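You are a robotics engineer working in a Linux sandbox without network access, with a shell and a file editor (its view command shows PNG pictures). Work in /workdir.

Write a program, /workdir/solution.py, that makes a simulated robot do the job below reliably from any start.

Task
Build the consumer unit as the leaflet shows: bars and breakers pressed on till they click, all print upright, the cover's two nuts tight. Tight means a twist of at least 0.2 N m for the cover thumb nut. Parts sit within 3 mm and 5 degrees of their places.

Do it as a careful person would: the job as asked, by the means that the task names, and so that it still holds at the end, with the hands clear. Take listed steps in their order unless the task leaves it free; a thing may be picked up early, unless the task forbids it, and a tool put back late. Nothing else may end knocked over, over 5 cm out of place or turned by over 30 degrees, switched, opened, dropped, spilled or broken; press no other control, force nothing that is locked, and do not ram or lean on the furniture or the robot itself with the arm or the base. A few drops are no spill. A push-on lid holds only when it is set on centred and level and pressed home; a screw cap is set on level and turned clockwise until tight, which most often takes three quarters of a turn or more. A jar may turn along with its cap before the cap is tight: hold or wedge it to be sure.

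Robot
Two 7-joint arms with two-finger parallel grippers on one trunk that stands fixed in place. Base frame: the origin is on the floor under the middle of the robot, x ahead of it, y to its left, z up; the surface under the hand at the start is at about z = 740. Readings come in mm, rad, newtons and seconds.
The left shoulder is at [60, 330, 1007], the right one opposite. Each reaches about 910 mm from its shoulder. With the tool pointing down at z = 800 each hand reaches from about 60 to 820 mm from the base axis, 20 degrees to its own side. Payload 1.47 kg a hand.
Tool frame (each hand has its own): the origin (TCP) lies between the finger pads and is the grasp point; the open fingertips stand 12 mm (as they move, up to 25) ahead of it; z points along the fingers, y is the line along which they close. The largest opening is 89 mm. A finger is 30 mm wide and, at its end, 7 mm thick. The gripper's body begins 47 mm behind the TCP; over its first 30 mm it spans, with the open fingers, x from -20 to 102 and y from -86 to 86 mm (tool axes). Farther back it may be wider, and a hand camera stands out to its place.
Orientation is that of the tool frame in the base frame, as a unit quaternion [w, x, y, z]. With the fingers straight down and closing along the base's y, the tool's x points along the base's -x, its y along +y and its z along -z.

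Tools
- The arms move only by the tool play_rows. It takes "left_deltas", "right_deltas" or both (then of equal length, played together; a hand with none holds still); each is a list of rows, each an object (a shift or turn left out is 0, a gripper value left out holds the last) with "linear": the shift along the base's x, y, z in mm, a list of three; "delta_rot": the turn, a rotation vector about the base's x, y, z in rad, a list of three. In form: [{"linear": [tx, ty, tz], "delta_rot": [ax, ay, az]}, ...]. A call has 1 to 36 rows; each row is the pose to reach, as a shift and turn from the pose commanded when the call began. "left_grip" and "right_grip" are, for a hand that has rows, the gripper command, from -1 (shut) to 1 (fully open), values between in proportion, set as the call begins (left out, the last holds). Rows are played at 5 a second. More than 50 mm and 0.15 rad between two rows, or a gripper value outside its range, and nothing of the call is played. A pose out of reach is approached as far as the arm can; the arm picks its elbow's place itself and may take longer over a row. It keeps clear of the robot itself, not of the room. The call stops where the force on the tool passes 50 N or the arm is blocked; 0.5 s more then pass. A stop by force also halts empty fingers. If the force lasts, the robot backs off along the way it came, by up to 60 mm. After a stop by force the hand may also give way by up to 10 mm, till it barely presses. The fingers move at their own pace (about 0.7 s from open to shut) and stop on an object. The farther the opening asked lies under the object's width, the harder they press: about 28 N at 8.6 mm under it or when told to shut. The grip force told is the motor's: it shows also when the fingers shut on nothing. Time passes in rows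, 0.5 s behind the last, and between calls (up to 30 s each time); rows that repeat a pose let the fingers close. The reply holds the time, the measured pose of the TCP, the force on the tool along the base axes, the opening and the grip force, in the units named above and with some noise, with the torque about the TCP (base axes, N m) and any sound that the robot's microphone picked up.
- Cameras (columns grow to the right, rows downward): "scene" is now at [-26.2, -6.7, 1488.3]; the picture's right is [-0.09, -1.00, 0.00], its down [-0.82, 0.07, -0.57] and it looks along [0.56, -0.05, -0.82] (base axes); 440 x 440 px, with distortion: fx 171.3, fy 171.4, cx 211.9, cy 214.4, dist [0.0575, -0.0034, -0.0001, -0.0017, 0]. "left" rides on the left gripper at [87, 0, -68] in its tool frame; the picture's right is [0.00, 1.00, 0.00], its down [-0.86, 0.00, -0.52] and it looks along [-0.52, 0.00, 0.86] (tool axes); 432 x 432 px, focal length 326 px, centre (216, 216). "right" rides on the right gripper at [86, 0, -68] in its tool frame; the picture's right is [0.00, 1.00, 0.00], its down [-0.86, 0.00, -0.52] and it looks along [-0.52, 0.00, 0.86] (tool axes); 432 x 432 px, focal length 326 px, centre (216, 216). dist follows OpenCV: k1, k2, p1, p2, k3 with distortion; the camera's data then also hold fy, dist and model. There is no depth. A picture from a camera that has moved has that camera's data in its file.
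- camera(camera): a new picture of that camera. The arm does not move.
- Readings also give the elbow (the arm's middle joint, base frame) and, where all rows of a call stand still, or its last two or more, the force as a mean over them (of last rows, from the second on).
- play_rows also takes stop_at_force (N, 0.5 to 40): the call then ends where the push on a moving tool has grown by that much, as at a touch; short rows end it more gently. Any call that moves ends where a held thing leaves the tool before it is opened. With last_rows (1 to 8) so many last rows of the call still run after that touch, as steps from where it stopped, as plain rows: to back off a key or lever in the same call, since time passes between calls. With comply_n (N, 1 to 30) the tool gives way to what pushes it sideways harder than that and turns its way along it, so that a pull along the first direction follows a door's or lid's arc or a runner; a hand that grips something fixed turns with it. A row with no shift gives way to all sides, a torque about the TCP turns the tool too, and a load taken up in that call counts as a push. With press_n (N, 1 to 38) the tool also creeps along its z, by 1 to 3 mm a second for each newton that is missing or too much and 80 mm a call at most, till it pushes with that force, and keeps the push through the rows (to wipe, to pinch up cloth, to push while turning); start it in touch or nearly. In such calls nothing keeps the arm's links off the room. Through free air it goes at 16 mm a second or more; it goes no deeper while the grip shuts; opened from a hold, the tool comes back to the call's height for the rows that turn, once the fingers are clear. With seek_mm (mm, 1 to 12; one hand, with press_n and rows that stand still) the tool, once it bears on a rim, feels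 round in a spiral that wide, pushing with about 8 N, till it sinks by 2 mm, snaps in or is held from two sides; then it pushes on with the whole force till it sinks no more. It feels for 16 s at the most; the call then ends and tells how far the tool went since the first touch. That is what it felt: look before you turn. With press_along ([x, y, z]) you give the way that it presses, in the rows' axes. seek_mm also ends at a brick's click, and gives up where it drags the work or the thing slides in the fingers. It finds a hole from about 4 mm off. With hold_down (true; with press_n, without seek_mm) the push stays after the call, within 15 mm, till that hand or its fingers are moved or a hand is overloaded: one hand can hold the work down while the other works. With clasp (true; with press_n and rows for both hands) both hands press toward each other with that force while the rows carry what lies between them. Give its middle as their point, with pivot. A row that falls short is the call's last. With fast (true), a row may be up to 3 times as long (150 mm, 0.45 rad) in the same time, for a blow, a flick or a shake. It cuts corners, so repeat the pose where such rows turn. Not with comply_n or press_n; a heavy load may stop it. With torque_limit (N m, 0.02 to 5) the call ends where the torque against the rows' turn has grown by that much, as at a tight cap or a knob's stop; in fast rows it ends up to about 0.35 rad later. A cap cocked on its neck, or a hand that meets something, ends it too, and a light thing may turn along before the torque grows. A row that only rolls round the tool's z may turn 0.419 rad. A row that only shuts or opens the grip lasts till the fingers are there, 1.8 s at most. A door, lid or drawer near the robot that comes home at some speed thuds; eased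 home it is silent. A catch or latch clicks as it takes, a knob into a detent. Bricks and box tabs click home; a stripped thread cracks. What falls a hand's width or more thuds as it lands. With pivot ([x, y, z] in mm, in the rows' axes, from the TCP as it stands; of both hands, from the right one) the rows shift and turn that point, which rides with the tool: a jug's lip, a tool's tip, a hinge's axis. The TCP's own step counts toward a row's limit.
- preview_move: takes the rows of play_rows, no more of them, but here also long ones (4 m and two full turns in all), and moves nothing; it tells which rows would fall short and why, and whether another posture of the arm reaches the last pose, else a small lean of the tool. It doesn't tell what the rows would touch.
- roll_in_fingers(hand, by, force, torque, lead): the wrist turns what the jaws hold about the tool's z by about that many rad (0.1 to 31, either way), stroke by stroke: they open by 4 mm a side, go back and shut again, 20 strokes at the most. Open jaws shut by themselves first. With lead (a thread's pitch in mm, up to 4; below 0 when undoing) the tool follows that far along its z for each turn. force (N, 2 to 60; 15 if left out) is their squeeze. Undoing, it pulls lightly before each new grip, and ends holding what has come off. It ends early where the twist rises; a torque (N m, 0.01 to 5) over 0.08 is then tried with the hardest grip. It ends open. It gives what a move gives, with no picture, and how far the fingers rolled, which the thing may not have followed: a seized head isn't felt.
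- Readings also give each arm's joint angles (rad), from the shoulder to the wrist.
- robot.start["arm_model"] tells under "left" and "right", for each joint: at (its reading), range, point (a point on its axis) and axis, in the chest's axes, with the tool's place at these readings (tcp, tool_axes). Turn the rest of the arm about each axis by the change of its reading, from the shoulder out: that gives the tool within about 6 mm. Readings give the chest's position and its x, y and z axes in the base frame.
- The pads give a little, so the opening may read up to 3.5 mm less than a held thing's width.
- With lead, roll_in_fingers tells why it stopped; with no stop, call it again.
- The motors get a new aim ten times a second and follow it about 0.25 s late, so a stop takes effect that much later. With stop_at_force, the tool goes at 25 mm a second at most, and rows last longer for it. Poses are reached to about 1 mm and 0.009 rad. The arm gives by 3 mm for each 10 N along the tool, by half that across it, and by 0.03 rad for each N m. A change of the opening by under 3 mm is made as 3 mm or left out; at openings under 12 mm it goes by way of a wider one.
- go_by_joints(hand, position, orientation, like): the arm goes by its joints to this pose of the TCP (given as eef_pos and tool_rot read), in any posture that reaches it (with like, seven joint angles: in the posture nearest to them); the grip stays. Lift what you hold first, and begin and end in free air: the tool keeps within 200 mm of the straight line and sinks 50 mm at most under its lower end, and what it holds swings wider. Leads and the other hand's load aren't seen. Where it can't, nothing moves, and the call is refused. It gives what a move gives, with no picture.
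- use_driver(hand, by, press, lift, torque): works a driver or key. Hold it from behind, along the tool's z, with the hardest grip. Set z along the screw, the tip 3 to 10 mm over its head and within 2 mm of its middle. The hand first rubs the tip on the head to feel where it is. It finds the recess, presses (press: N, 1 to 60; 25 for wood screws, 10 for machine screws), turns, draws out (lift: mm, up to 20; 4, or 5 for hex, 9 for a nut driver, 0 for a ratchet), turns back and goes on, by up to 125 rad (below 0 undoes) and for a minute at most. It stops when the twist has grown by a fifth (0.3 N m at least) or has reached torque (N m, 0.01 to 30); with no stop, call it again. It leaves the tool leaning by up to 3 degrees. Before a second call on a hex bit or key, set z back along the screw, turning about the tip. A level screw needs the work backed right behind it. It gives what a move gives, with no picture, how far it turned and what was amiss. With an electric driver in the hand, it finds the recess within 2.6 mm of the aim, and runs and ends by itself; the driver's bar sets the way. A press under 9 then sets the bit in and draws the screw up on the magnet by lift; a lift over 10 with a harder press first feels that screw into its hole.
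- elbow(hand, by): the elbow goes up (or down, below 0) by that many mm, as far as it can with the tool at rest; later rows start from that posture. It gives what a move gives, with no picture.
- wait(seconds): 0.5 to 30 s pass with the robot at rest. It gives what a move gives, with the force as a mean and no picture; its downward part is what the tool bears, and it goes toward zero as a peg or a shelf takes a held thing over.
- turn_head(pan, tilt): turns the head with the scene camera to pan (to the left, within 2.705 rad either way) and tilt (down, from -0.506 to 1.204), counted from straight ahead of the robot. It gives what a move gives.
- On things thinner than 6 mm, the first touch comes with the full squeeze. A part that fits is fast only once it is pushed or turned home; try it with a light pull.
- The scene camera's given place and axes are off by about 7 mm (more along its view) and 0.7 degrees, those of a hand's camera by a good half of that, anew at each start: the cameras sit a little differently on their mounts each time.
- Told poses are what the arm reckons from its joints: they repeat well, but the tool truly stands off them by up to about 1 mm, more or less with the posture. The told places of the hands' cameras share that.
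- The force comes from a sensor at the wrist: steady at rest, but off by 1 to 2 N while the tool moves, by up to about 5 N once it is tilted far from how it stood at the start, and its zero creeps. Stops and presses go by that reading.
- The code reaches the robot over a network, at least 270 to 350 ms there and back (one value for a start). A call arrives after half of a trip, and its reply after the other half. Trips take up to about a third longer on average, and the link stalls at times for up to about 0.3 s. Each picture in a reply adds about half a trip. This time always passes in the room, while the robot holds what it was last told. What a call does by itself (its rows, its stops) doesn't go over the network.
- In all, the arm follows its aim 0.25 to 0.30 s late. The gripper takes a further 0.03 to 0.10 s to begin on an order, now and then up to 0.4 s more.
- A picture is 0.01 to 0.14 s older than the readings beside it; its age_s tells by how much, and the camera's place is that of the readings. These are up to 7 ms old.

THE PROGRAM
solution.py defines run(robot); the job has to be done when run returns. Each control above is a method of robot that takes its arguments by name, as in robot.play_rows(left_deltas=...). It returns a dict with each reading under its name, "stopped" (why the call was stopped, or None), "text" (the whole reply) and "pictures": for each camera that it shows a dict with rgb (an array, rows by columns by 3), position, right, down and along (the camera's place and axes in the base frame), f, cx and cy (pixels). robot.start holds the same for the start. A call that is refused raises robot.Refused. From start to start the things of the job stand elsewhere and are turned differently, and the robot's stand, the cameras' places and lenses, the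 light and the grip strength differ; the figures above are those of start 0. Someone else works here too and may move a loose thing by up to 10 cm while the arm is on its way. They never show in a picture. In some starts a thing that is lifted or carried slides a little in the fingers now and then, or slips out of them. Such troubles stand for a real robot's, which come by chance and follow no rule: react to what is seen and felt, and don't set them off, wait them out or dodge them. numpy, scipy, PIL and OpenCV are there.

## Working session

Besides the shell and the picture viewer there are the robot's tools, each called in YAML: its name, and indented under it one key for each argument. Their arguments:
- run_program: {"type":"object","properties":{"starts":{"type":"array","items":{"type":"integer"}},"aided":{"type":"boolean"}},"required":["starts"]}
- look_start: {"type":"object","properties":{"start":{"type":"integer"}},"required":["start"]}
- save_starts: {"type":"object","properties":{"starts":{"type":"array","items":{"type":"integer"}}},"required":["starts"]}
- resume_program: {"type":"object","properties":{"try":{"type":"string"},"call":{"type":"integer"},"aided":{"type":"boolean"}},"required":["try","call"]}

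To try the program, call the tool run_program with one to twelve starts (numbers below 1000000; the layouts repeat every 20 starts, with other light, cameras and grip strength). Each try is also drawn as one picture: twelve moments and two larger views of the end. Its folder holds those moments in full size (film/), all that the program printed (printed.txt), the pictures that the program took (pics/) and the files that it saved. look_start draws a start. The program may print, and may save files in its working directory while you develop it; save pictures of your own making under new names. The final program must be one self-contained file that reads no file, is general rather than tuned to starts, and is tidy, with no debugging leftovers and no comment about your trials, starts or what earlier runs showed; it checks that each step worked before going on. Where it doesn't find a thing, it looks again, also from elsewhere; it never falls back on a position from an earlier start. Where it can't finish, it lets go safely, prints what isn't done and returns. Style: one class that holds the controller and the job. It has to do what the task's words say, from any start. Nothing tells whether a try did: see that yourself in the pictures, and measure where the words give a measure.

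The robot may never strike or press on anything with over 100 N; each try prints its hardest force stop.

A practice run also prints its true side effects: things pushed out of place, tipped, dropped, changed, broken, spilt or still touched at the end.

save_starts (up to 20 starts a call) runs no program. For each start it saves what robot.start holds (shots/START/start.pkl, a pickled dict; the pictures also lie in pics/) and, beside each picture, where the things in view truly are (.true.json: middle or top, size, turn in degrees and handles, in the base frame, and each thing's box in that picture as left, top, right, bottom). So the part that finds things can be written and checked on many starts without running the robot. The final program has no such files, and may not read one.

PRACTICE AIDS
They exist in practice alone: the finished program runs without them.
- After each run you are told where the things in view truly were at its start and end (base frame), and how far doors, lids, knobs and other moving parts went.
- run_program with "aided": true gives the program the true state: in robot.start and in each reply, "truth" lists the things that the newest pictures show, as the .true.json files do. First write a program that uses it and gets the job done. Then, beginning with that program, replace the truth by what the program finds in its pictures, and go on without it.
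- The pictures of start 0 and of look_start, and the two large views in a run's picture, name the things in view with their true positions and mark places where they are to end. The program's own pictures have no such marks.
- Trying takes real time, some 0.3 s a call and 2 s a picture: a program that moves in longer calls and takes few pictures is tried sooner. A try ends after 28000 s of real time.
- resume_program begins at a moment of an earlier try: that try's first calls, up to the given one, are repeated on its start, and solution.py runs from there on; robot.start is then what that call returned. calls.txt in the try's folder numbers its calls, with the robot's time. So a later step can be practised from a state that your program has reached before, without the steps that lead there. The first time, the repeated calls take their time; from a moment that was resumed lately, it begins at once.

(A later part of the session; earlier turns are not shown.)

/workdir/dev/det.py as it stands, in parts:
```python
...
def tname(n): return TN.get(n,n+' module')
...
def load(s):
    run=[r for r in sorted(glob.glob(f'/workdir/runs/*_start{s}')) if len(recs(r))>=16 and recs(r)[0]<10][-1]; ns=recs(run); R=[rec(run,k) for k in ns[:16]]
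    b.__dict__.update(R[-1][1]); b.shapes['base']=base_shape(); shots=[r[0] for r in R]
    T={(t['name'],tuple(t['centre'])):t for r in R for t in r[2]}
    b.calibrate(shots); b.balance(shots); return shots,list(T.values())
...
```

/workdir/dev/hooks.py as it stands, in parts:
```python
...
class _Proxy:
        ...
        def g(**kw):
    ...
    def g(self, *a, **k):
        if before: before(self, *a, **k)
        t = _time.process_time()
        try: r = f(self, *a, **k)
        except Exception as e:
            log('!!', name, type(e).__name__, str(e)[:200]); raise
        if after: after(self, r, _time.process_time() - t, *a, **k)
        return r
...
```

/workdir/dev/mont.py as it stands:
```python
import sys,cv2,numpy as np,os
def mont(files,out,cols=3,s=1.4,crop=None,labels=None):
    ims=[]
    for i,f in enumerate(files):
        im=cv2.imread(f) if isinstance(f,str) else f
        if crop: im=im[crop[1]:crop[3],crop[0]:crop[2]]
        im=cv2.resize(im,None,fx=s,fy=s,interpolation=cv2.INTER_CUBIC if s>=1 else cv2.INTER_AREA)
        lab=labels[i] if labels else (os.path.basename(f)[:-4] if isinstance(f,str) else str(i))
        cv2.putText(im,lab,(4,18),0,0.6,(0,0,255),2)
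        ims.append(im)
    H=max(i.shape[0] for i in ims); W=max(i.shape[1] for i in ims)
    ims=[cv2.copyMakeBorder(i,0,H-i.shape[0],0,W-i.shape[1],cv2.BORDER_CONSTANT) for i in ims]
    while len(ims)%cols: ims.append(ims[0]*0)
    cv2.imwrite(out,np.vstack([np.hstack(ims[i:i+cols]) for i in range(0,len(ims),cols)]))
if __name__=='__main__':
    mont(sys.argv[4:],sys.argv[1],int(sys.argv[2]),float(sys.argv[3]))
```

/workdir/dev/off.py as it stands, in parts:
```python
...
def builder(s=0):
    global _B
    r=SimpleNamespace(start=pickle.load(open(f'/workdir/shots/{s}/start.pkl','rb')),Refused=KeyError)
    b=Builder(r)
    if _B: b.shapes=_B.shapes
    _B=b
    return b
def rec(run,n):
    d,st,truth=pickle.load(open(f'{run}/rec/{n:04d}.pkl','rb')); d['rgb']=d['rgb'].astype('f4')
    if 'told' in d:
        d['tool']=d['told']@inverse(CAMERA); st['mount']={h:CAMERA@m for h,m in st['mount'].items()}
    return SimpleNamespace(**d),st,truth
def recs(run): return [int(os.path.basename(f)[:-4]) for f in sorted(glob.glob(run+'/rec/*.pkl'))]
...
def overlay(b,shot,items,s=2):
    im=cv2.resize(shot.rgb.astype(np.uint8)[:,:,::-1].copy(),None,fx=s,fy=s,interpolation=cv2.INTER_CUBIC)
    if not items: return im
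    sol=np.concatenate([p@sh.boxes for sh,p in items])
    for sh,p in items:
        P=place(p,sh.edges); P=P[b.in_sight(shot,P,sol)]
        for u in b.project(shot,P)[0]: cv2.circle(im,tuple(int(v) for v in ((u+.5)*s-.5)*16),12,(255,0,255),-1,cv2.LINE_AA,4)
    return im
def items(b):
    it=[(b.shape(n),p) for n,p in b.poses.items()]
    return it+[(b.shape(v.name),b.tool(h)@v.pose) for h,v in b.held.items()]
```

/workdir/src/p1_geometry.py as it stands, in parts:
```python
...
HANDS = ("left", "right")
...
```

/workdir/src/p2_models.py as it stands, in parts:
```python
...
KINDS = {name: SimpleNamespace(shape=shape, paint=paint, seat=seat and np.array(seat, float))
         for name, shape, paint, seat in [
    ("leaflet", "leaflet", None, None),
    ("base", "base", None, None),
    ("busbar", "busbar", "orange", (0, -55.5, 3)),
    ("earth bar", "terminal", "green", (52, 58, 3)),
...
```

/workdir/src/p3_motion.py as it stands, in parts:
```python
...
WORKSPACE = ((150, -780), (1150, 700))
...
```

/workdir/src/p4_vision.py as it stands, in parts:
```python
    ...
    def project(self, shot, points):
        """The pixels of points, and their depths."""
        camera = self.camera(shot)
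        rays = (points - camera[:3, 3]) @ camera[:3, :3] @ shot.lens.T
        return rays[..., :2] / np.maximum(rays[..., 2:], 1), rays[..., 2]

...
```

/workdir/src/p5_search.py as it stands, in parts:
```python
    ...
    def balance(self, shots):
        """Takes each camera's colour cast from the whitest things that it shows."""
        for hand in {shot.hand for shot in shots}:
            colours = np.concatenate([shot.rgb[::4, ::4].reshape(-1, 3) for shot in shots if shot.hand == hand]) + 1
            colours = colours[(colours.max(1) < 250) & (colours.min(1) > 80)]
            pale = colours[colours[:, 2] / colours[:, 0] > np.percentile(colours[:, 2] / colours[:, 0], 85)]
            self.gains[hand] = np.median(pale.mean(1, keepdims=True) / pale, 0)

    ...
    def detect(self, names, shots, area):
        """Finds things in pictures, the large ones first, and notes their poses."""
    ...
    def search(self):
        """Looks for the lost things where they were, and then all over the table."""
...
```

View /workdir/runs/020_start42/film.png

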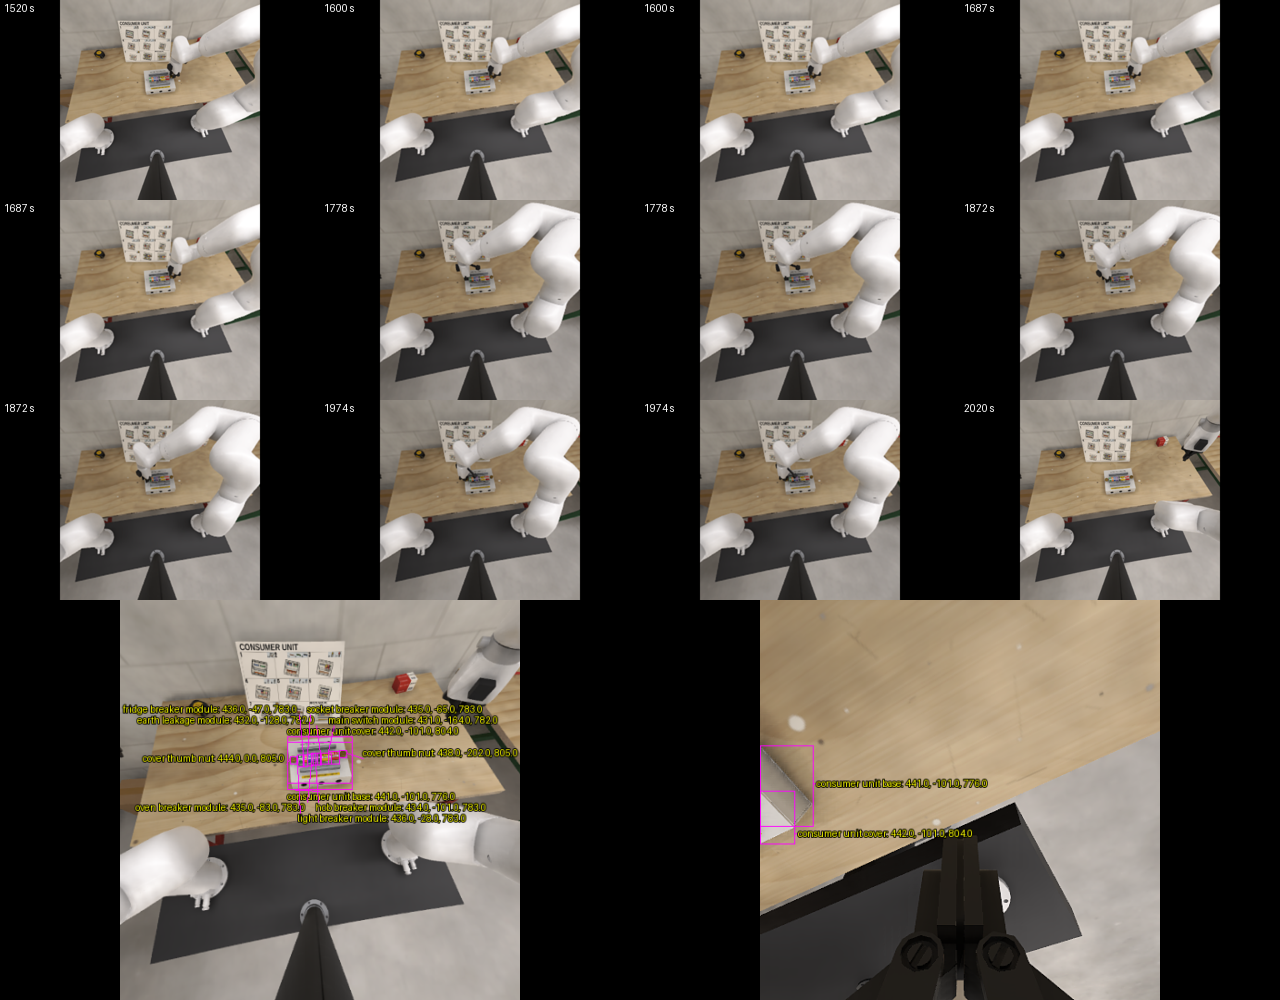

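```bash
cd /workdir; cat /tmp/a.py; cat dev/det.py dev/off.py; for r in runs/01[2-7]*; do echo $r $(ls $r/rec 2>/dev/null | wc -l); done | xargs
```

```text
import sys; sys.path.insert(0,'/workdir/dev')
from off import *
for s in (40,41,42,43,44,45,46,47,48,49,53):
    run=[r for r in sorted(glob.glob(f'/workdir/runs/01[2-6]_start{s}')) if len(recs(r))>16][-1]; ns=recs(run)
    b=builder(); shots=[rec(run,n)[0] for n in ns[:8]]; st=rec(run,ns[16])[1]
    b.balance(shots)
    print(s,*[(np.round(st['gains'][h],3),np.round(b.gains[h]/st['gains'][h],3)) for h in HANDS])
from off import *
import collections
TN={'busbar':'insulated busbar','earth bar':'earth terminal bar','neutral bar':'neutral terminal bar','cover':'consumer unit cover','base':'consumer unit base','leaflet':'leaflet','first nut':'cover thumb nut','second nut':'cover thumb nut','earth leakage module':'earth leakage module'}
def tname(n): return TN.get(n,n+' module')
b=builder()
def load(s):
    run=[r for r in sorted(glob.glob(f'/workdir/runs/*_start{s}')) if len(recs(r))>=16 and recs(r)[0]<10][-1]; ns=recs(run); R=[rec(run,k) for k in ns[:16]]
    b.__dict__.update(R[-1][1]); b.shapes['base']=base_shape(); shots=[r[0] for r in R]
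    T={(t['name'],tuple(t['centre'])):t for r in R for t in r[2]}
    b.calibrate(shots); b.balance(shots); return shots,list(T.values())
def err(name,pose,T):
    sh=b.shape(name); bx=pose@sh.boxes; lo=(bx[:,:3,3]-extent(bx)).min(0)
    bx=sh.boxes; c=place(pose,((bx[:,:3,3]-extent(bx)).min(0)+(bx[:,:3,3]+extent(bx)).max(0))/2)
    return min([length(c-t['centre']) for t in T if t['name']==tname(name)] or [0])
if __name__=='__main__':
  S=Builder.sightings; allf=[]
  def w(self,*a):
    r=S(self,*a); allf.extend((sc,n,x.pose) for x in r for n,sc in x.scores.items()); return r
  Builder.sightings=w
  COL=collections.defaultdict(list)
  for s in map(int,sys.argv[1:]):
    shots,T=load(s); allf.clear(); t=time.time()
    b.detect([n for n in KINDS if n!='base'],shots[:8],WORKSPACE); o='%d t%.0f '%(s,time.time()-t)
    for n in KINDS:
        if n in('base','second nut'): continue
        f=[(sc,err(n,p,T)) for sc,m,p in allf if m==n and clearance(p@b.shape(n).boxes,b.solids(*[k for k in KINDS if k==n or k not in('base','cover','leaflet')]))>-2.5]
        good=sorted([sc for sc,e in f if e<(12 if n=='leaflet' else 5)])[::-1]+[0,0]; bad=max([sc for sc,e in f if e>=(12 if n=='leaflet' else 5)]+[0])
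        e=err(n,b.poses[n],T) if n in b.poses else -1
        o+=' %s%s %2.0f/%-2.0f'%('' if 0<=e<(12 if n=='leaflet' else 5) else '***',n[:2]+n.split()[-1][:1],100*good[1 if 'nut' in n else 0],100*bad)
        if 0<=e<4:
            sh=b.shape(n); p=b.poses[n]; F=place(p,sh.faces); N=rotate(p[:3,:3],sh.normals)
            for shot in shots:
                seen=dot(unit(b.camera(shot)[:3,3]-F),N)>.35; seen[seen]=b.in_sight(shot,F[seen],b.solids())
                if seen.any():
                    c=b.balanced(shot,b.sample(shot,b.project(shot,F[seen])[0]))
                    for m,cc,nn in zip(sh.materials[seen],c,N[seen]): COL[KINDS[n].shape,KINDS[n].paint if m=='paint' else m,bool(nn[2]>.5)].append(cc)
    print(o)
  if os.environ.get('COL'):
    for k in sorted(COL):
        c=cv2.cvtColor(np.array(COL[k],'f4')[None],cv2.COLOR_RGB2HSV)[0]; c[:,0]=(c[:,0]+40)%360-40; print(*map(str,k),len(c),*[np.percentile(c[:,i],[5,25,50,75,95]).round(2 if i else 0) for i in range(3)])
"""offline access to the program's code and to recorded runs"""
import os; os.environ['OMP_NUM_THREADS']=os.environ['OPENBLAS_NUM_THREADS']='1'
import sys,pickle,glob,time
sys.path.insert(0,'/workdir/dev')
from mont import mont
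exec(compile(''.join(open(f).read() for f in sorted(glob.glob('/workdir/src/p*.py'))),'/workdir/solution.py','exec'))
np.set_printoptions(precision=2,suppress=True,linewidth=200)
def pose6(p): return np.r_[p[:3, 3], np.degrees(turn_vector(p[:3, :3]))]
_B=None
def builder(s=0):
    global _B
    r=SimpleNamespace(start=pickle.load(open(f'/workdir/shots/{s}/start.pkl','rb')),Refused=KeyError)
    b=Builder(r)
    if _B: b.shapes=_B.shapes
    _B=b
    return b
def rec(run,n):
    d,st,truth=pickle.load(open(f'{run}/rec/{n:04d}.pkl','rb')); d['rgb']=d['rgb'].astype('f4')
    if 'told' in d:
        d['tool']=d['told']@inverse(CAMERA); st['mount']={h:CAMERA@m for h,m in st['mount'].items()}
    return SimpleNamespace(**d),st,truth
def recs(run): return [int(os.path.basename(f)[:-4]) for f in sorted(glob.glob(run+'/rec/*.pkl'))]
def rundir(s): return sorted(glob.glob(f'/workdir/runs/*_start{s}'))[-1]
def overlay(b,shot,items,s=2):
    im=cv2.resize(shot.rgb.astype(np.uint8)[:,:,::-1].copy(),None,fx=s,fy=s,interpolation=cv2.INTER_CUBIC)
    if not items: return im
    sol=np.concatenate([p@sh.boxes for sh,p in items])
    for sh,p in items:
        P=place(p,sh.edges); P=P[b.in_sight(shot,P,sol)]
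        for u in b.project(shot,P)[0]: cv2.circle(im,tuple(int(v) for v in ((u+.5)*s-.5)*16),12,(255,0,255),-1,cv2.LINE_AA,4)
    return im
def items(b):
    it=[(b.shape(n),p) for n,p in b.poses.items()]
    return it+[(b.shape(v.name),b.tool(h)@v.pose) for h,v in b.held.items()]
runs/012_start40 16 runs/012_start53 16 runs/013_start41 16 runs/013_start42 16 runs/013_start43 16 runs/013_start44 16 runs/013_start45 16 runs/013_start46 16 runs/013_start47 16 runs/013_start48 16 runs/013_start49 16 runs/014_start40 40 runs/014_start45 28 runs/014_start47 28 runs/015_start45 15 runs/016_start40 52 runs/016_start42 146 runs/016_start45 8 runs/016_start47 141 runs/016_start48 81 runs/016_start49 137 runs/017_start42 65
```

```bash
cd /workdir && cat > /tmp/a.py <<'E'
import sys; sys.path.insert(0,'/workdir/dev')
from off import *
for s in (40,41,42,43,44,45,46,47,48,49,53):
    run=[r for r in sorted(glob.glob(f'/workdir/runs/01[2-6]_start{s}')) if len(recs(r))>=16][-1]; ns=recs(run)
    b=builder(); shots=[rec(run,n)[0] for n in ns[:16]]
    b.balance(shots[:8]); g=dict(b.gains); b.balance(shots)
    print(s,*[(np.round(g[h],3),np.round(b.gains[h]/g[h],3)) for h in HANDS])
E
python /tmp/a.py; python dev/det.py 40 41 42 43 44 45 46 47 48 49 53 2>&1 | cut -c1-260
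```

```text
40 (array([0.97, 1.  , 1.03], dtype=float32), array([1.01, 1.  , 0.99], dtype=float32)) (array([0.97, 1.  , 1.03], dtype=float32), array([1., 1., 1.], dtype=float32))
41 (array([1.  , 1.01, 0.99], dtype=float32), array([1.01, 1.  , 0.99], dtype=float32)) (array([1.03, 1.01, 0.97], dtype=float32), array([1., 1., 1.], dtype=float32))
42 (array([0.91, 1.01, 1.1 ], dtype=float32), array([1.01, 1.  , 0.99], dtype=float32)) (array([0.98, 1.  , 1.03], dtype=float32), array([1., 1., 1.], dtype=float32))
43 (array([0.98, 1.  , 1.02], dtype=float32), array([1.01, 1.  , 0.99], dtype=float32)) (array([0.97, 1.  , 1.03], dtype=float32), array([1., 1., 1.], dtype=float32))
44 (array([0.95, 0.99, 1.06], dtype=float32), array([1.01, 1.  , 0.99], dtype=float32)) (array([0.94, 0.99, 1.07], dtype=float32), array([1., 1., 1.], dtype=float32))
45 (array([0.98, 0.99, 1.03], dtype=float32), array([1.01, 1.  , 0.99], dtype=float32)) (array([0.92, 1.01, 1.08], dtype=float32), array([1., 1., 1.], dtype=float32))
46 (array([0.98, 1.01, 1.02], dtype=float32), array([1.01, 1.  , 0.99], dtype=float32)) (array([0.95, 1.01, 1.04], dtype=float32), array([1., 1., 1.], dtype=float32))
47 (array([0.98, 1.  , 1.02], dtype=float32), array([1.01, 1.  , 0.99], dtype=float32)) (array([1.02, 1.  , 0.98], dtype=float32), array([1., 1., 1.], dtype=float32))
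48 (array([1.03, 0.98, 0.99], dtype=float32), array([1.01, 1.  , 0.99], dtype=float32)) (array([0.91, 1.01, 1.1 ], dtype=float32), array([1., 1., 1.], dtype=float32))
49 (array([0.94, 1.02, 1.05], dtype=float32), array([1.  , 1.  , 0.99], dtype=float32)) (array([1.  , 1.01, 0.99], dtype=float32), array([1., 1., 1.], dtype=float32))
53 (array([0.98, 0.99, 1.04], dtype=float32), array([1.  , 1.  , 0.99], dtype=float32)) (array([0.92, 1.  , 1.09], dtype=float32), array([1., 1., 1.], dtype=float32))
40 t6  lel 64/29 bub 81/22 eab 77/34 neb 74/40 mas 84/17 eam 73/17 hob 71/30 ovb 64/23 sob 65/14 frb 86/14 lib 64/15 coc 82/7  fin 66/5 
41 t6  lel 65/42 bub 82/63 ***eab  0/21 neb 69/34 mas 71/15 eam 81/15 hob 86/59 ovb 80/29 sob 81/23 frb 82/12 lib 73/19 coc 81/26 fin 57/4 
42 t6  lel 59/46 bub 80/38 eab 76/34 neb 72/41 mas 72/25 eam 78/9  hob 72/44 ovb 77/15 sob 69/13 frb 81/22 lib 85/15 coc 83/3  fin 66/4 
43 t6  lel 78/38 bub 81/36 eab 68/41 neb 71/43 mas 79/16 eam 73/16 hob 72/30 ovb 65/29 sob 77/16 frb 66/20 lib 77/16 coc 81/2  fin 76/4 
44 t6  lel 57/28 bub 75/51 eab 78/45 neb 70/30 mas 35/20 eam 72/35 hob 72/37 ovb 72/21 sob 78/19 frb 70/19 lib 84/19 coc 82/7  fin 44/13
45 t6  lel 77/37 bub 82/36 eab 68/58 neb 69/36 mas 77/20 eam 87/20 hob 76/62 ovb 81/26 sob 79/26 frb 81/26 lib 85/26 coc 81/16 fin 66/40
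46 t6  lel 80/38 bub 88/30 eab 71/33 neb 74/31 mas 80/15 eam 66/15 hob 60/65 ovb 70/25 sob 70/14 frb 74/14 lib 76/14 coc 82/12 fin 71/5 
47 t6  lel 61/22 bub 81/66 eab 80/51 neb 77/42 mas 84/28 eam 80/12 hob 79/48 ovb 82/31 sob 73/19 frb 81/23 lib 79/19 coc 79/16 fin 81/19
48 t5  lel 72/40 bub 84/37 eab 72/49 neb 78/41 mas 66/19 eam 78/19 hob 67/48 ovb 80/30 sob 80/24 frb 80/24 lib 88/24 coc 85/19 fin 70/4 
49 t6  lel 49/26 bub 87/19 eab 77/35 neb 77/47 mas 74/25 eam 77/9  hob 72/28 ovb 68/24 sob 73/16 frb 72/18 lib 85/15 coc 85/2  fin 55/4 
53 t5  lel 75/47 bub 85/21 eab 80/46 neb 70/25 mas 75/18 eam 75/18 hob 77/42 ovb 73/29 sob 76/18 frb 81/18 lib 81/34 coc 79/16 fin 80/4 
```

```bash
cd /workdir && cat dev/mont.py dev/sh.py; cat > /tmp/b.py <<'E'
import sys; sys.path.insert(0,'/workdir/dev')
from det import *
ims=[]
for s,name in ((41,'earth bar'),(44,'main switch'),(44,'first nut')):
    shots,T=load(s)
    b.detect([n for n in KINDS if n!='base'],shots[:8],WORKSPACE)
    for t in [t for t in T if t['name']==tname(name)][:1]:
        print(s,t['name'],t['centre'])
        for sh in shots[:8]:
            u,d=b.project(sh,np.array(t['centre'],float))
            if (u>10).all() and (u<422).all():
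                im=overlay(b,sh,items(b),4); im=cv2.copyMakeBorder(im,200,200,200,200,0); i,j=(u*4).astype(int)
                ims.append(im[j:j+400,i:i+400])
while len(ims)%4: ims.append(ims[0]*0)
cv2.imwrite('/tmp/m.png',np.vstack([np.hstack(ims[k:k+4]) for k in range(0,len(ims),4)]))
E
python /tmp/b.py
```

```text
import sys,cv2,numpy as np,os
def mont(files,out,cols=3,s=1.4,crop=None,labels=None):
    ims=[]
    for i,f in enumerate(files):
        im=cv2.imread(f) if isinstance(f,str) else f
        if crop: im=im[crop[1]:crop[3],crop[0]:crop[2]]
        im=cv2.resize(im,None,fx=s,fy=s,interpolation=cv2.INTER_CUBIC if s>=1 else cv2.INTER_AREA)
        lab=labels[i] if labels else (os.path.basename(f)[:-4] if isinstance(f,str) else str(i))
        cv2.putText(im,lab,(4,18),0,0.6,(0,0,255),2)
        ims.append(im)
    H=max(i.shape[0] for i in ims); W=max(i.shape[1] for i in ims)
    ims=[cv2.copyMakeBorder(i,0,H-i.shape[0],0,W-i.shape[1],cv2.BORDER_CONSTANT) for i in ims]
    while len(ims)%cols: ims.append(ims[0]*0)
    cv2.imwrite(out,np.vstack([np.hstack(ims[i:i+cols]) for i in range(0,len(ims),cols)]))
if __name__=='__main__':
    mont(sys.argv[4:],sys.argv[1],int(sys.argv[2]),float(sys.argv[3]))
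"""sh.py run n1 n2 ... : shots with the state's model (as it was after the step) drawn over them"""
from off import *
b=builder(); run=sys.argv[1]; run=run if '/' in run else rundir(int(run)); ims=[]; ns=recs(run)
raw=os.environ.get('RAW'); S=float(os.environ.get('S',1.5))
for n in map(int,sys.argv[2:]):
    shot,st,truth=rec(run,n); b.__dict__.update(st); done=list(b.done); b.done=[]; b.shapes['base']=base_shape()
    for d in done: b.add(d)
    ims.append(overlay(b,shot,[] if raw else items(b),S))
mont(ims,'/tmp/m.png',int(os.environ.get('C',3)),1,labels=sys.argv[2:])
41 earth terminal bar [302.0, -9.0, 753.0]
44 main switch module [272.0, 221.0, 758.0]
44 cover thumb nut [312.0, -181.0, 748.0]
```

View /tmp/m.png

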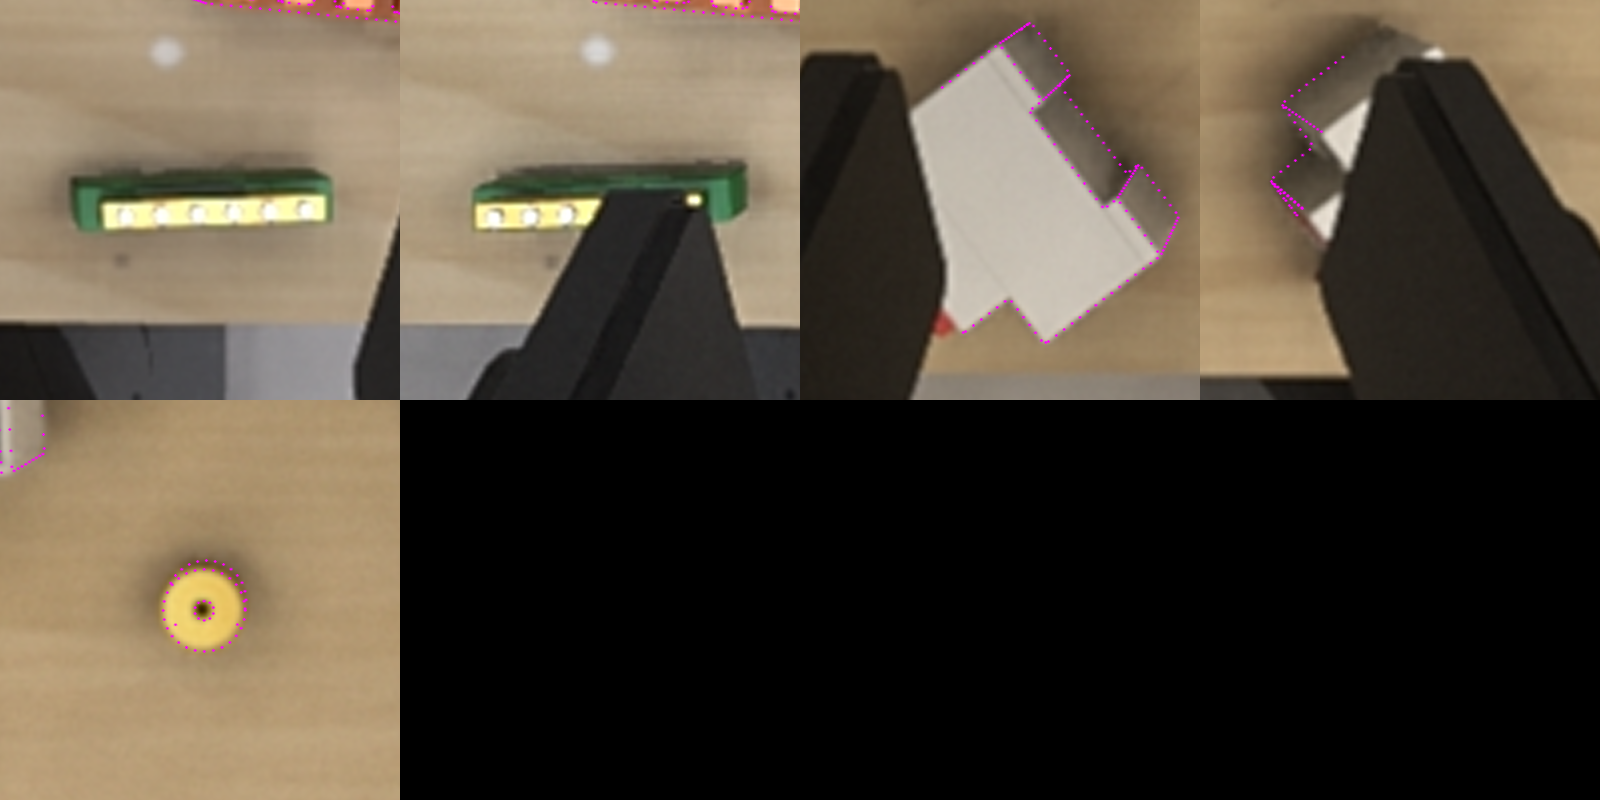

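```bash
cd /workdir && grep -n "slipped" runs/*/log.txt | cut -c1-150; grep -c SLID runs/01[4-7]*/log.txt; grep -B22 -A3 -m1 "slipped" runs/016_start40/log.txt | cut -c1-220; grep SLID runs/01[4-7]*/log.txt | cut -c1-150
```

```text
runs/014_start40/log.txt:321:!! seat RuntimeError it slipped out of the fingers
runs/014_start40/log.txt:322:!! pass_on RuntimeError it slipped out of the fingers
runs/016_start40/log.txt:154:!! seat RuntimeError it slipped out of the fingers
runs/016_start40/log.txt:155:!! pass_on RuntimeError it slipped out of the fingers
runs/016_start48/log.txt:124:!! hand_over RuntimeError it slipped out of the fingers
runs/016_start48/log.txt:125:!! pass_on RuntimeError it slipped out of the fingers
runs/016_start48/log.txt:306:!! seat RuntimeError it slipped out of the fingers
runs/016_start48/log.txt:307:!! pass_on RuntimeError it slipped out of the fingers
runs/014_start40/log.txt:0
runs/014_start45/log.txt:0
runs/014_start47/log.txt:0
runs/015_start45/log.txt:0
runs/016_start40/log.txt:0
runs/016_start42/log.txt:0
runs/016_start45/log.txt:0
runs/016_start47/log.txt:0
runs/016_start48/log.txt:0
runs/016_start49/log.txt:0
runs/017_start42/log.txt:4
  #123 t226 l go_b  -> [480.8, 151.6, 940.9] F [0.3, -1.4, -0.2] T [0.17, 0.02, -0.1] w 79.900 [-0.014, 0.222, 0.089, 1.953, 0.682, 1.415, 0.716] 
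  #124 t227 l go_b  -> [485.9, 170.8, 899.0] F [0.0, -1.6, -0.3] T [0.17, -0.03, -0.08] w 79.900 [-0.155, 0.38, 0.147, 1.93, 0.75, 1.457, 0.73] 
  #126 shot left
    measure earth bar 1 score 0.703 share 1.000 moved [ 0.  0.  0.  0. -0. -0.]
    measure earth bar 100 score 0.774 share 1.000 moved [-0.   -1.67  0.76 -2.28  0.   -0.  ] cpu 0.554
  #127 t233 r go_b  -> [461.9, 125.0, 990.8] F [0.1, -0.1, 0.3] T [0.01, 0.03, -0.01] w 26.100 [0.515, 0.218, 0.335, 1.834, 0.017, 0.754, 1.318] 
  #129 shot right
    measure earth bar 20 score 0.880 share 0.874 moved [-2.72  1.46 -3.68 -1.13  2.71 -0.15]
  #130 t237 r play 1x [ 4.7  6.7 -9.6] [0.002 0.052 0.015]  -> [466.6, 132.7, 981.1] F [-0.2, -0.1, 0.3] T [0.01, -0.01, -0.02] w 26.100  
  #131 t240 r play 14x [  7.9  19.7 -64.4] [ 0.004 -0.002 -0.001] stop_at_force=7 -> [474.0, 152.8, 917.3] F [0.3, 0.1, 0.4] T [-0.02, 0.06, 0.01] w 26.100  
  #132 t241 r play 1x [0. 0. 0.] [0. 0. 0.] right_grip=-1.0 -> [474.3, 152.6, 916.6] F [0.22, 0.05, 0.49] T [-0.09, 0.08, 0.04] w 13.900  
  #134 shot right
    gripped off [ 0.56  0.   -2.54  0.    1.83  0.  ] traced 156
  #135 t244 l play 1x [0. 0. 0.] [0. 0. 0.] left_grip=1.0 -> [485.9, 171.1, 898.8] F [0.23, -1.87, 0.22] T [0.16, 0.02, -0.14] w 88.800  
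  #136 t246 l play 3x [29.8 54.7 43.6] [0. 0. 0.]  -> [515.6, 225.9, 942.4] F [0.3, -1.8, 0.4] T [0.2, 0.02, -0.14] w 88.800  
  #138 shot right
    measure earth bar 1 score 0.902 share 1.000 moved [ 0.  0.  0. -0. -0. -0.]
    measure earth bar 100 score 0.906 share 1.000 moved [-0.13  0.   -0.09 -0.    0.12  0.01] cpu 0.501
== pass_on @138 right ['earth bar']
 -- seat right
  #139 t251 l go_b  -> [361.0, 469.7, 1038.9] F [-0.1, -0.2, 0.0] T [0.02, 0.0, 0.0] w 88.800 [-0.473, -0.501, 0.028, 2.304, 0.017, 1.342, 0.049] 
  #140 t253 r go_b  -> [574.6, -137.3, 865.4] F [0.0, -1.2, 0.0] T [0.12, -0.01, 0.0] w 0.000 [0.286, 0.351, 0.072, 1.901, 0.0, 0.857, 1.862] heard: thud | stopped (right hand): the held thing left the tool; the commande
!! seat RuntimeError it slipped out of the fingers
!! pass_on RuntimeError it slipped out of the fingers
== search @140 []
  #141 t255 r play 1x [0. 0. 0.] [0. 0. 0.] right_grip=1.0 -> [573.6, -133.7, 865.5] F [0.12, -0.32, 0.25] T [0.05, 0.02, 0.0] w 88.800  
runs/017_start42/log.txt:    track hob breaker edges 0.786 SLID [-0.65 -0.   -0.01 -0.01 -0.3  -0.01]
runs/017_start42/log.txt:    track socket breaker edges 0.837 SLID [-0.19  0.    0.35  0.    0.45 -0.  ]
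runs/017_start42/log.txt:    track light breaker edges 0.731 SLID [ 0.17  0.   -0.08  0.01 -0.46  0.  ]
runs/017_start42/log.txt:    track cover edges 0.873 SLID [-0.04  0.   -0.11  0.01 -0.28  0.01]
```

```bash
cd /workdir/dev && RAW=1 S=1.2 python sh.py ../runs/016_start40 144 147 151
```

```text
(no output)
```

View /tmp/m.png

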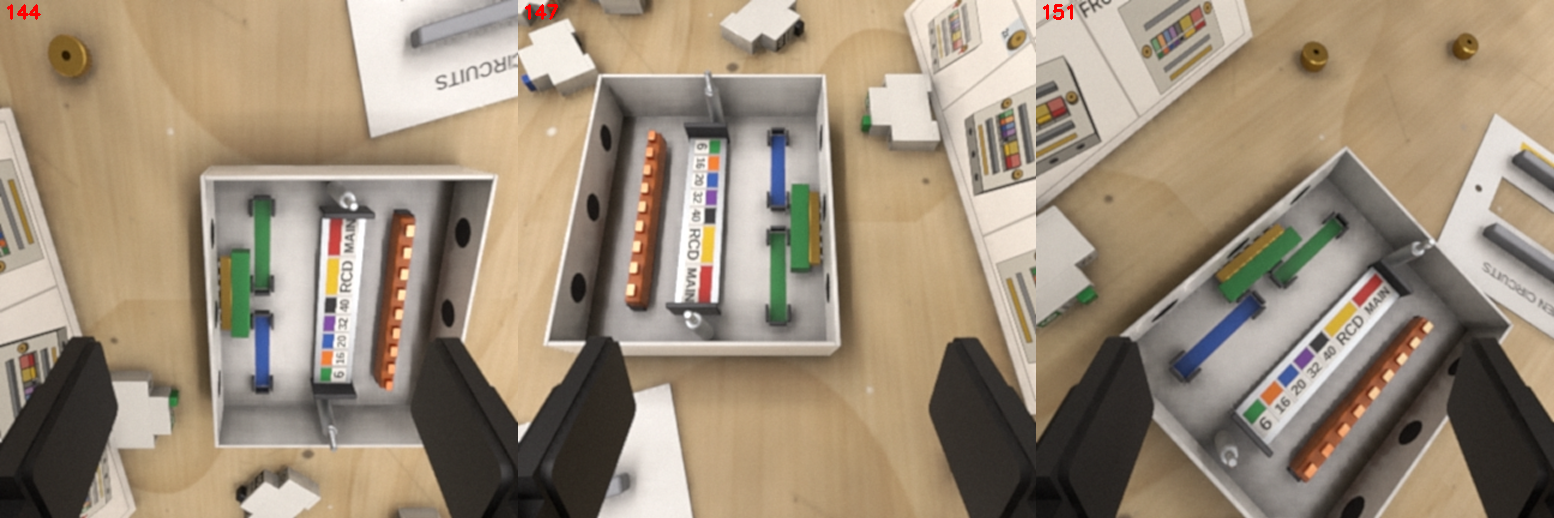

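```bash
cd /workdir && grep -B6 -m1 "slipped" runs/014_start40/log.txt | cut -c1-250; grep -B5 "!! \(seat\|hand_over\) RuntimeError it slipped" runs/016_start48/log.txt | cut -c1-250; grep -n "thud\|left the tool" runs/01[2-7]*/log.txt | cut -c1-60; grep -h "moved \[" runs/016_start4[279]/log.txt | awk '{print}' | python3 -c "
import sys,re
import numpy as np
for l in sys.stdin:
    v=np.array(re.search(r'moved \[(.*?)\]',l).group(1).split(),float)
    if np.linalg.norm(v[:3])>4: print(l.strip())
" | head -20
```

```text
  #238 go_by_joints REFUSED it found no way there; nothing moved
  #239 t387 l go_b  -> [552.9, -112.7, 901.2] F [0.3, 1.3, -0.8] T [-0.13, 0.02, -0.06] w 11.900 [1.07, 1.187, -0.337, 0.545, -0.394, 1.709, 2.206] stops so far: 1, the hardest at 72 N
  #240 t389 l go_b  -> [628.6, -157.9, 926.0] F [0.4, 1.7, -0.6] T [-0.15, 0.02, -0.17] w 11.900 [1.091, 1.112, -0.384, 0.744, -0.578, 1.257, 2.058] stops so far: 1, the hardest at 72 N
  #241 t391 l go_b  -> [666.8, -250.4, 969.8] F [0.6, 1.1, -0.4] T [-0.07, 0.05, -0.17] w 11.900 [1.164, 1.012, -0.614, 1.073, -0.812, 0.372, 1.703] stops so far: 1, the hardest at 72 N
  #242 t394 l go_b  -> [399.6, -148.2, 973.6] F [0.6, -1.8, -0.1] T [0.16, 0.04, -0.11] w 11.900 [1.239, 0.756, -0.941, 1.752, -1.374, -1.367, 1.004] stops so far: 1, the hardest at 72 N
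  #243 t396 l go_b  -> [458.8, -117.9, 893.1] F [0.5, -1.6, 0.2] T [0.16, 0.04, -0.06] w 0.000 [1.136, 0.909, -0.923, 1.737, -1.297, -1.309, 0.991] stops so far: 1, the hardest at 72 N | stopped (left hand): the held thing left the tool; the commande
!! seat RuntimeError it slipped out of the fingers
  #113 t213 r play 14x [ 27.4  53.  -32.2] [ 0.002 -0.001 -0.001] stop_at_force=7 -> [366.2, 139.9, 911.6] F [1.3, 0.9, -0.2] T [-0.07, 0.09, 0.08] w 26.000  
  #114 t214 r play 1x [0. 0. 0.] [0. 0. 0.] right_grip=-1.0 -> [366.0, 139.8, 911.5] F [1.48, 1.04, 0.23] T [-0.24, 0.31, 0.1] w 15.600  
  #116 shot right
    gripped off [-1.24  0.    1.94  0.    1.26  0.  ] traced 95
  #117 t218 l play 1x [0. 0. 0.] [0. 0. 0.] left_grip=1.0 -> [386.4, 171.2, 904.6] F [-0.26, 0.08, -0.04] T [0.0, 0.05, 0.06] w 88.800  
!! hand_over RuntimeError it slipped out of the fingers
--
  #269 t475 r play 2x [ 0.5 -0.1 -0.4] [ 0.     0.003 -0.002]  -> [558.5, 20.9, 789.9] F [0.7, 0.0, -1.0] T [0.0, 0.1, 0.01] w 14.000  
  #270 t476 r play 2x [-0.1 -0.2  0. ] [ 0.     0.003 -0.002]  -> [558.6, 21.0, 789.7] F [0.7, 0.3, -1.1] T [-0.04, 0.1, 0.0] w 14.000  
  #271 t477 r play 2x [-0.2 -0.3  0.2] [ 0.    -0.005 -0.002]  -> [558.6, 20.9, 789.7] F [0.7, 0.4, -0.8] T [-0.06, 0.1, 0.0] w 14.000  
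  #272 t478 r play 2x [-0.2 -0.2  0.2] [ 0.    -0.005 -0.002]  -> [558.4, 19.9, 790.1] F [0.8, 0.1, -0.8] T [-0.02, 0.11, 0.0] w 14.000  
  #273 t480 r play 2x [-0.1  0.6 -0.1] [0.    0.003 0.005]  -> [558.7, 20.9, 790.2] F [0.8, 0.1, -0.4] T [-0.03, 0.12, 0.0] w 8.100  
!! seat RuntimeError it slipped out of the fingers
runs/014_start40/log.txt:320:  #243 t396 l go_b  -> [458.8, 
runs/014_start40/log.txt:324:  #244 t396 r play 1x [0. 0. 0.
runs/016_start40/log.txt:153:  #140 t253 r go_b  -> [574.6, 
runs/016_start48/log.txt:162:  #160 t285 r play 1x [0. 0. 0.
measure busbar 20 score 0.831 share 0.846 moved [-3.13  0.36 -3.56  0.33  0.59  0.01]
measure neutral bar 20 score 0.799 share 0.931 moved [-2.83 -0.95 -3.59 -0.51  0.8   0.3 ]
measure earth leakage module 20 score 0.763 share 0.934 moved [-1.75  0.99 -3.98 -0.49  0.82  0.21]
measure earth bar 20 score 0.887 share 0.932 moved [-2.93 -0.61 -3.13 -0.26  1.54 -0.23]
measure neutral bar 20 score 0.894 share 0.940 moved [-2.85 -0.16 -3.36 -0.17  1.37  0.18]
measure fridge breaker 1 score 0.508 share 0.626 moved [-5.61 -1.56  1.5  -2.17  5.96 -0.85]
measure earth bar 20 score 0.873 share 0.934 moved [-1.66 -0.23 -3.71 -1.05  0.43  0.11]
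measure neutral bar 20 score 0.882 share 0.942 moved [-2.37  0.09 -3.23 -1.12  1.55 -0.03]
measure hob breaker 1 score 0.405 share 0.728 moved [ 0.66 -5.47  2.84 -4.    0.16  0.98]
measure cover 100 score 0.851 share 0.868 moved [-4.03 -0.    0.34  0.01  0.21 -0.01] cpu 0.625
measure cover 100 score 0.898 share 0.868 moved [-5.01  0.01  0.29  0.02  0.26 -0.01] cpu 0.661
measure cover 100 score 0.810 share 0.783 moved [-7.88  0.01  0.18  0.03  0.56  0.  ] cpu 0.682
```

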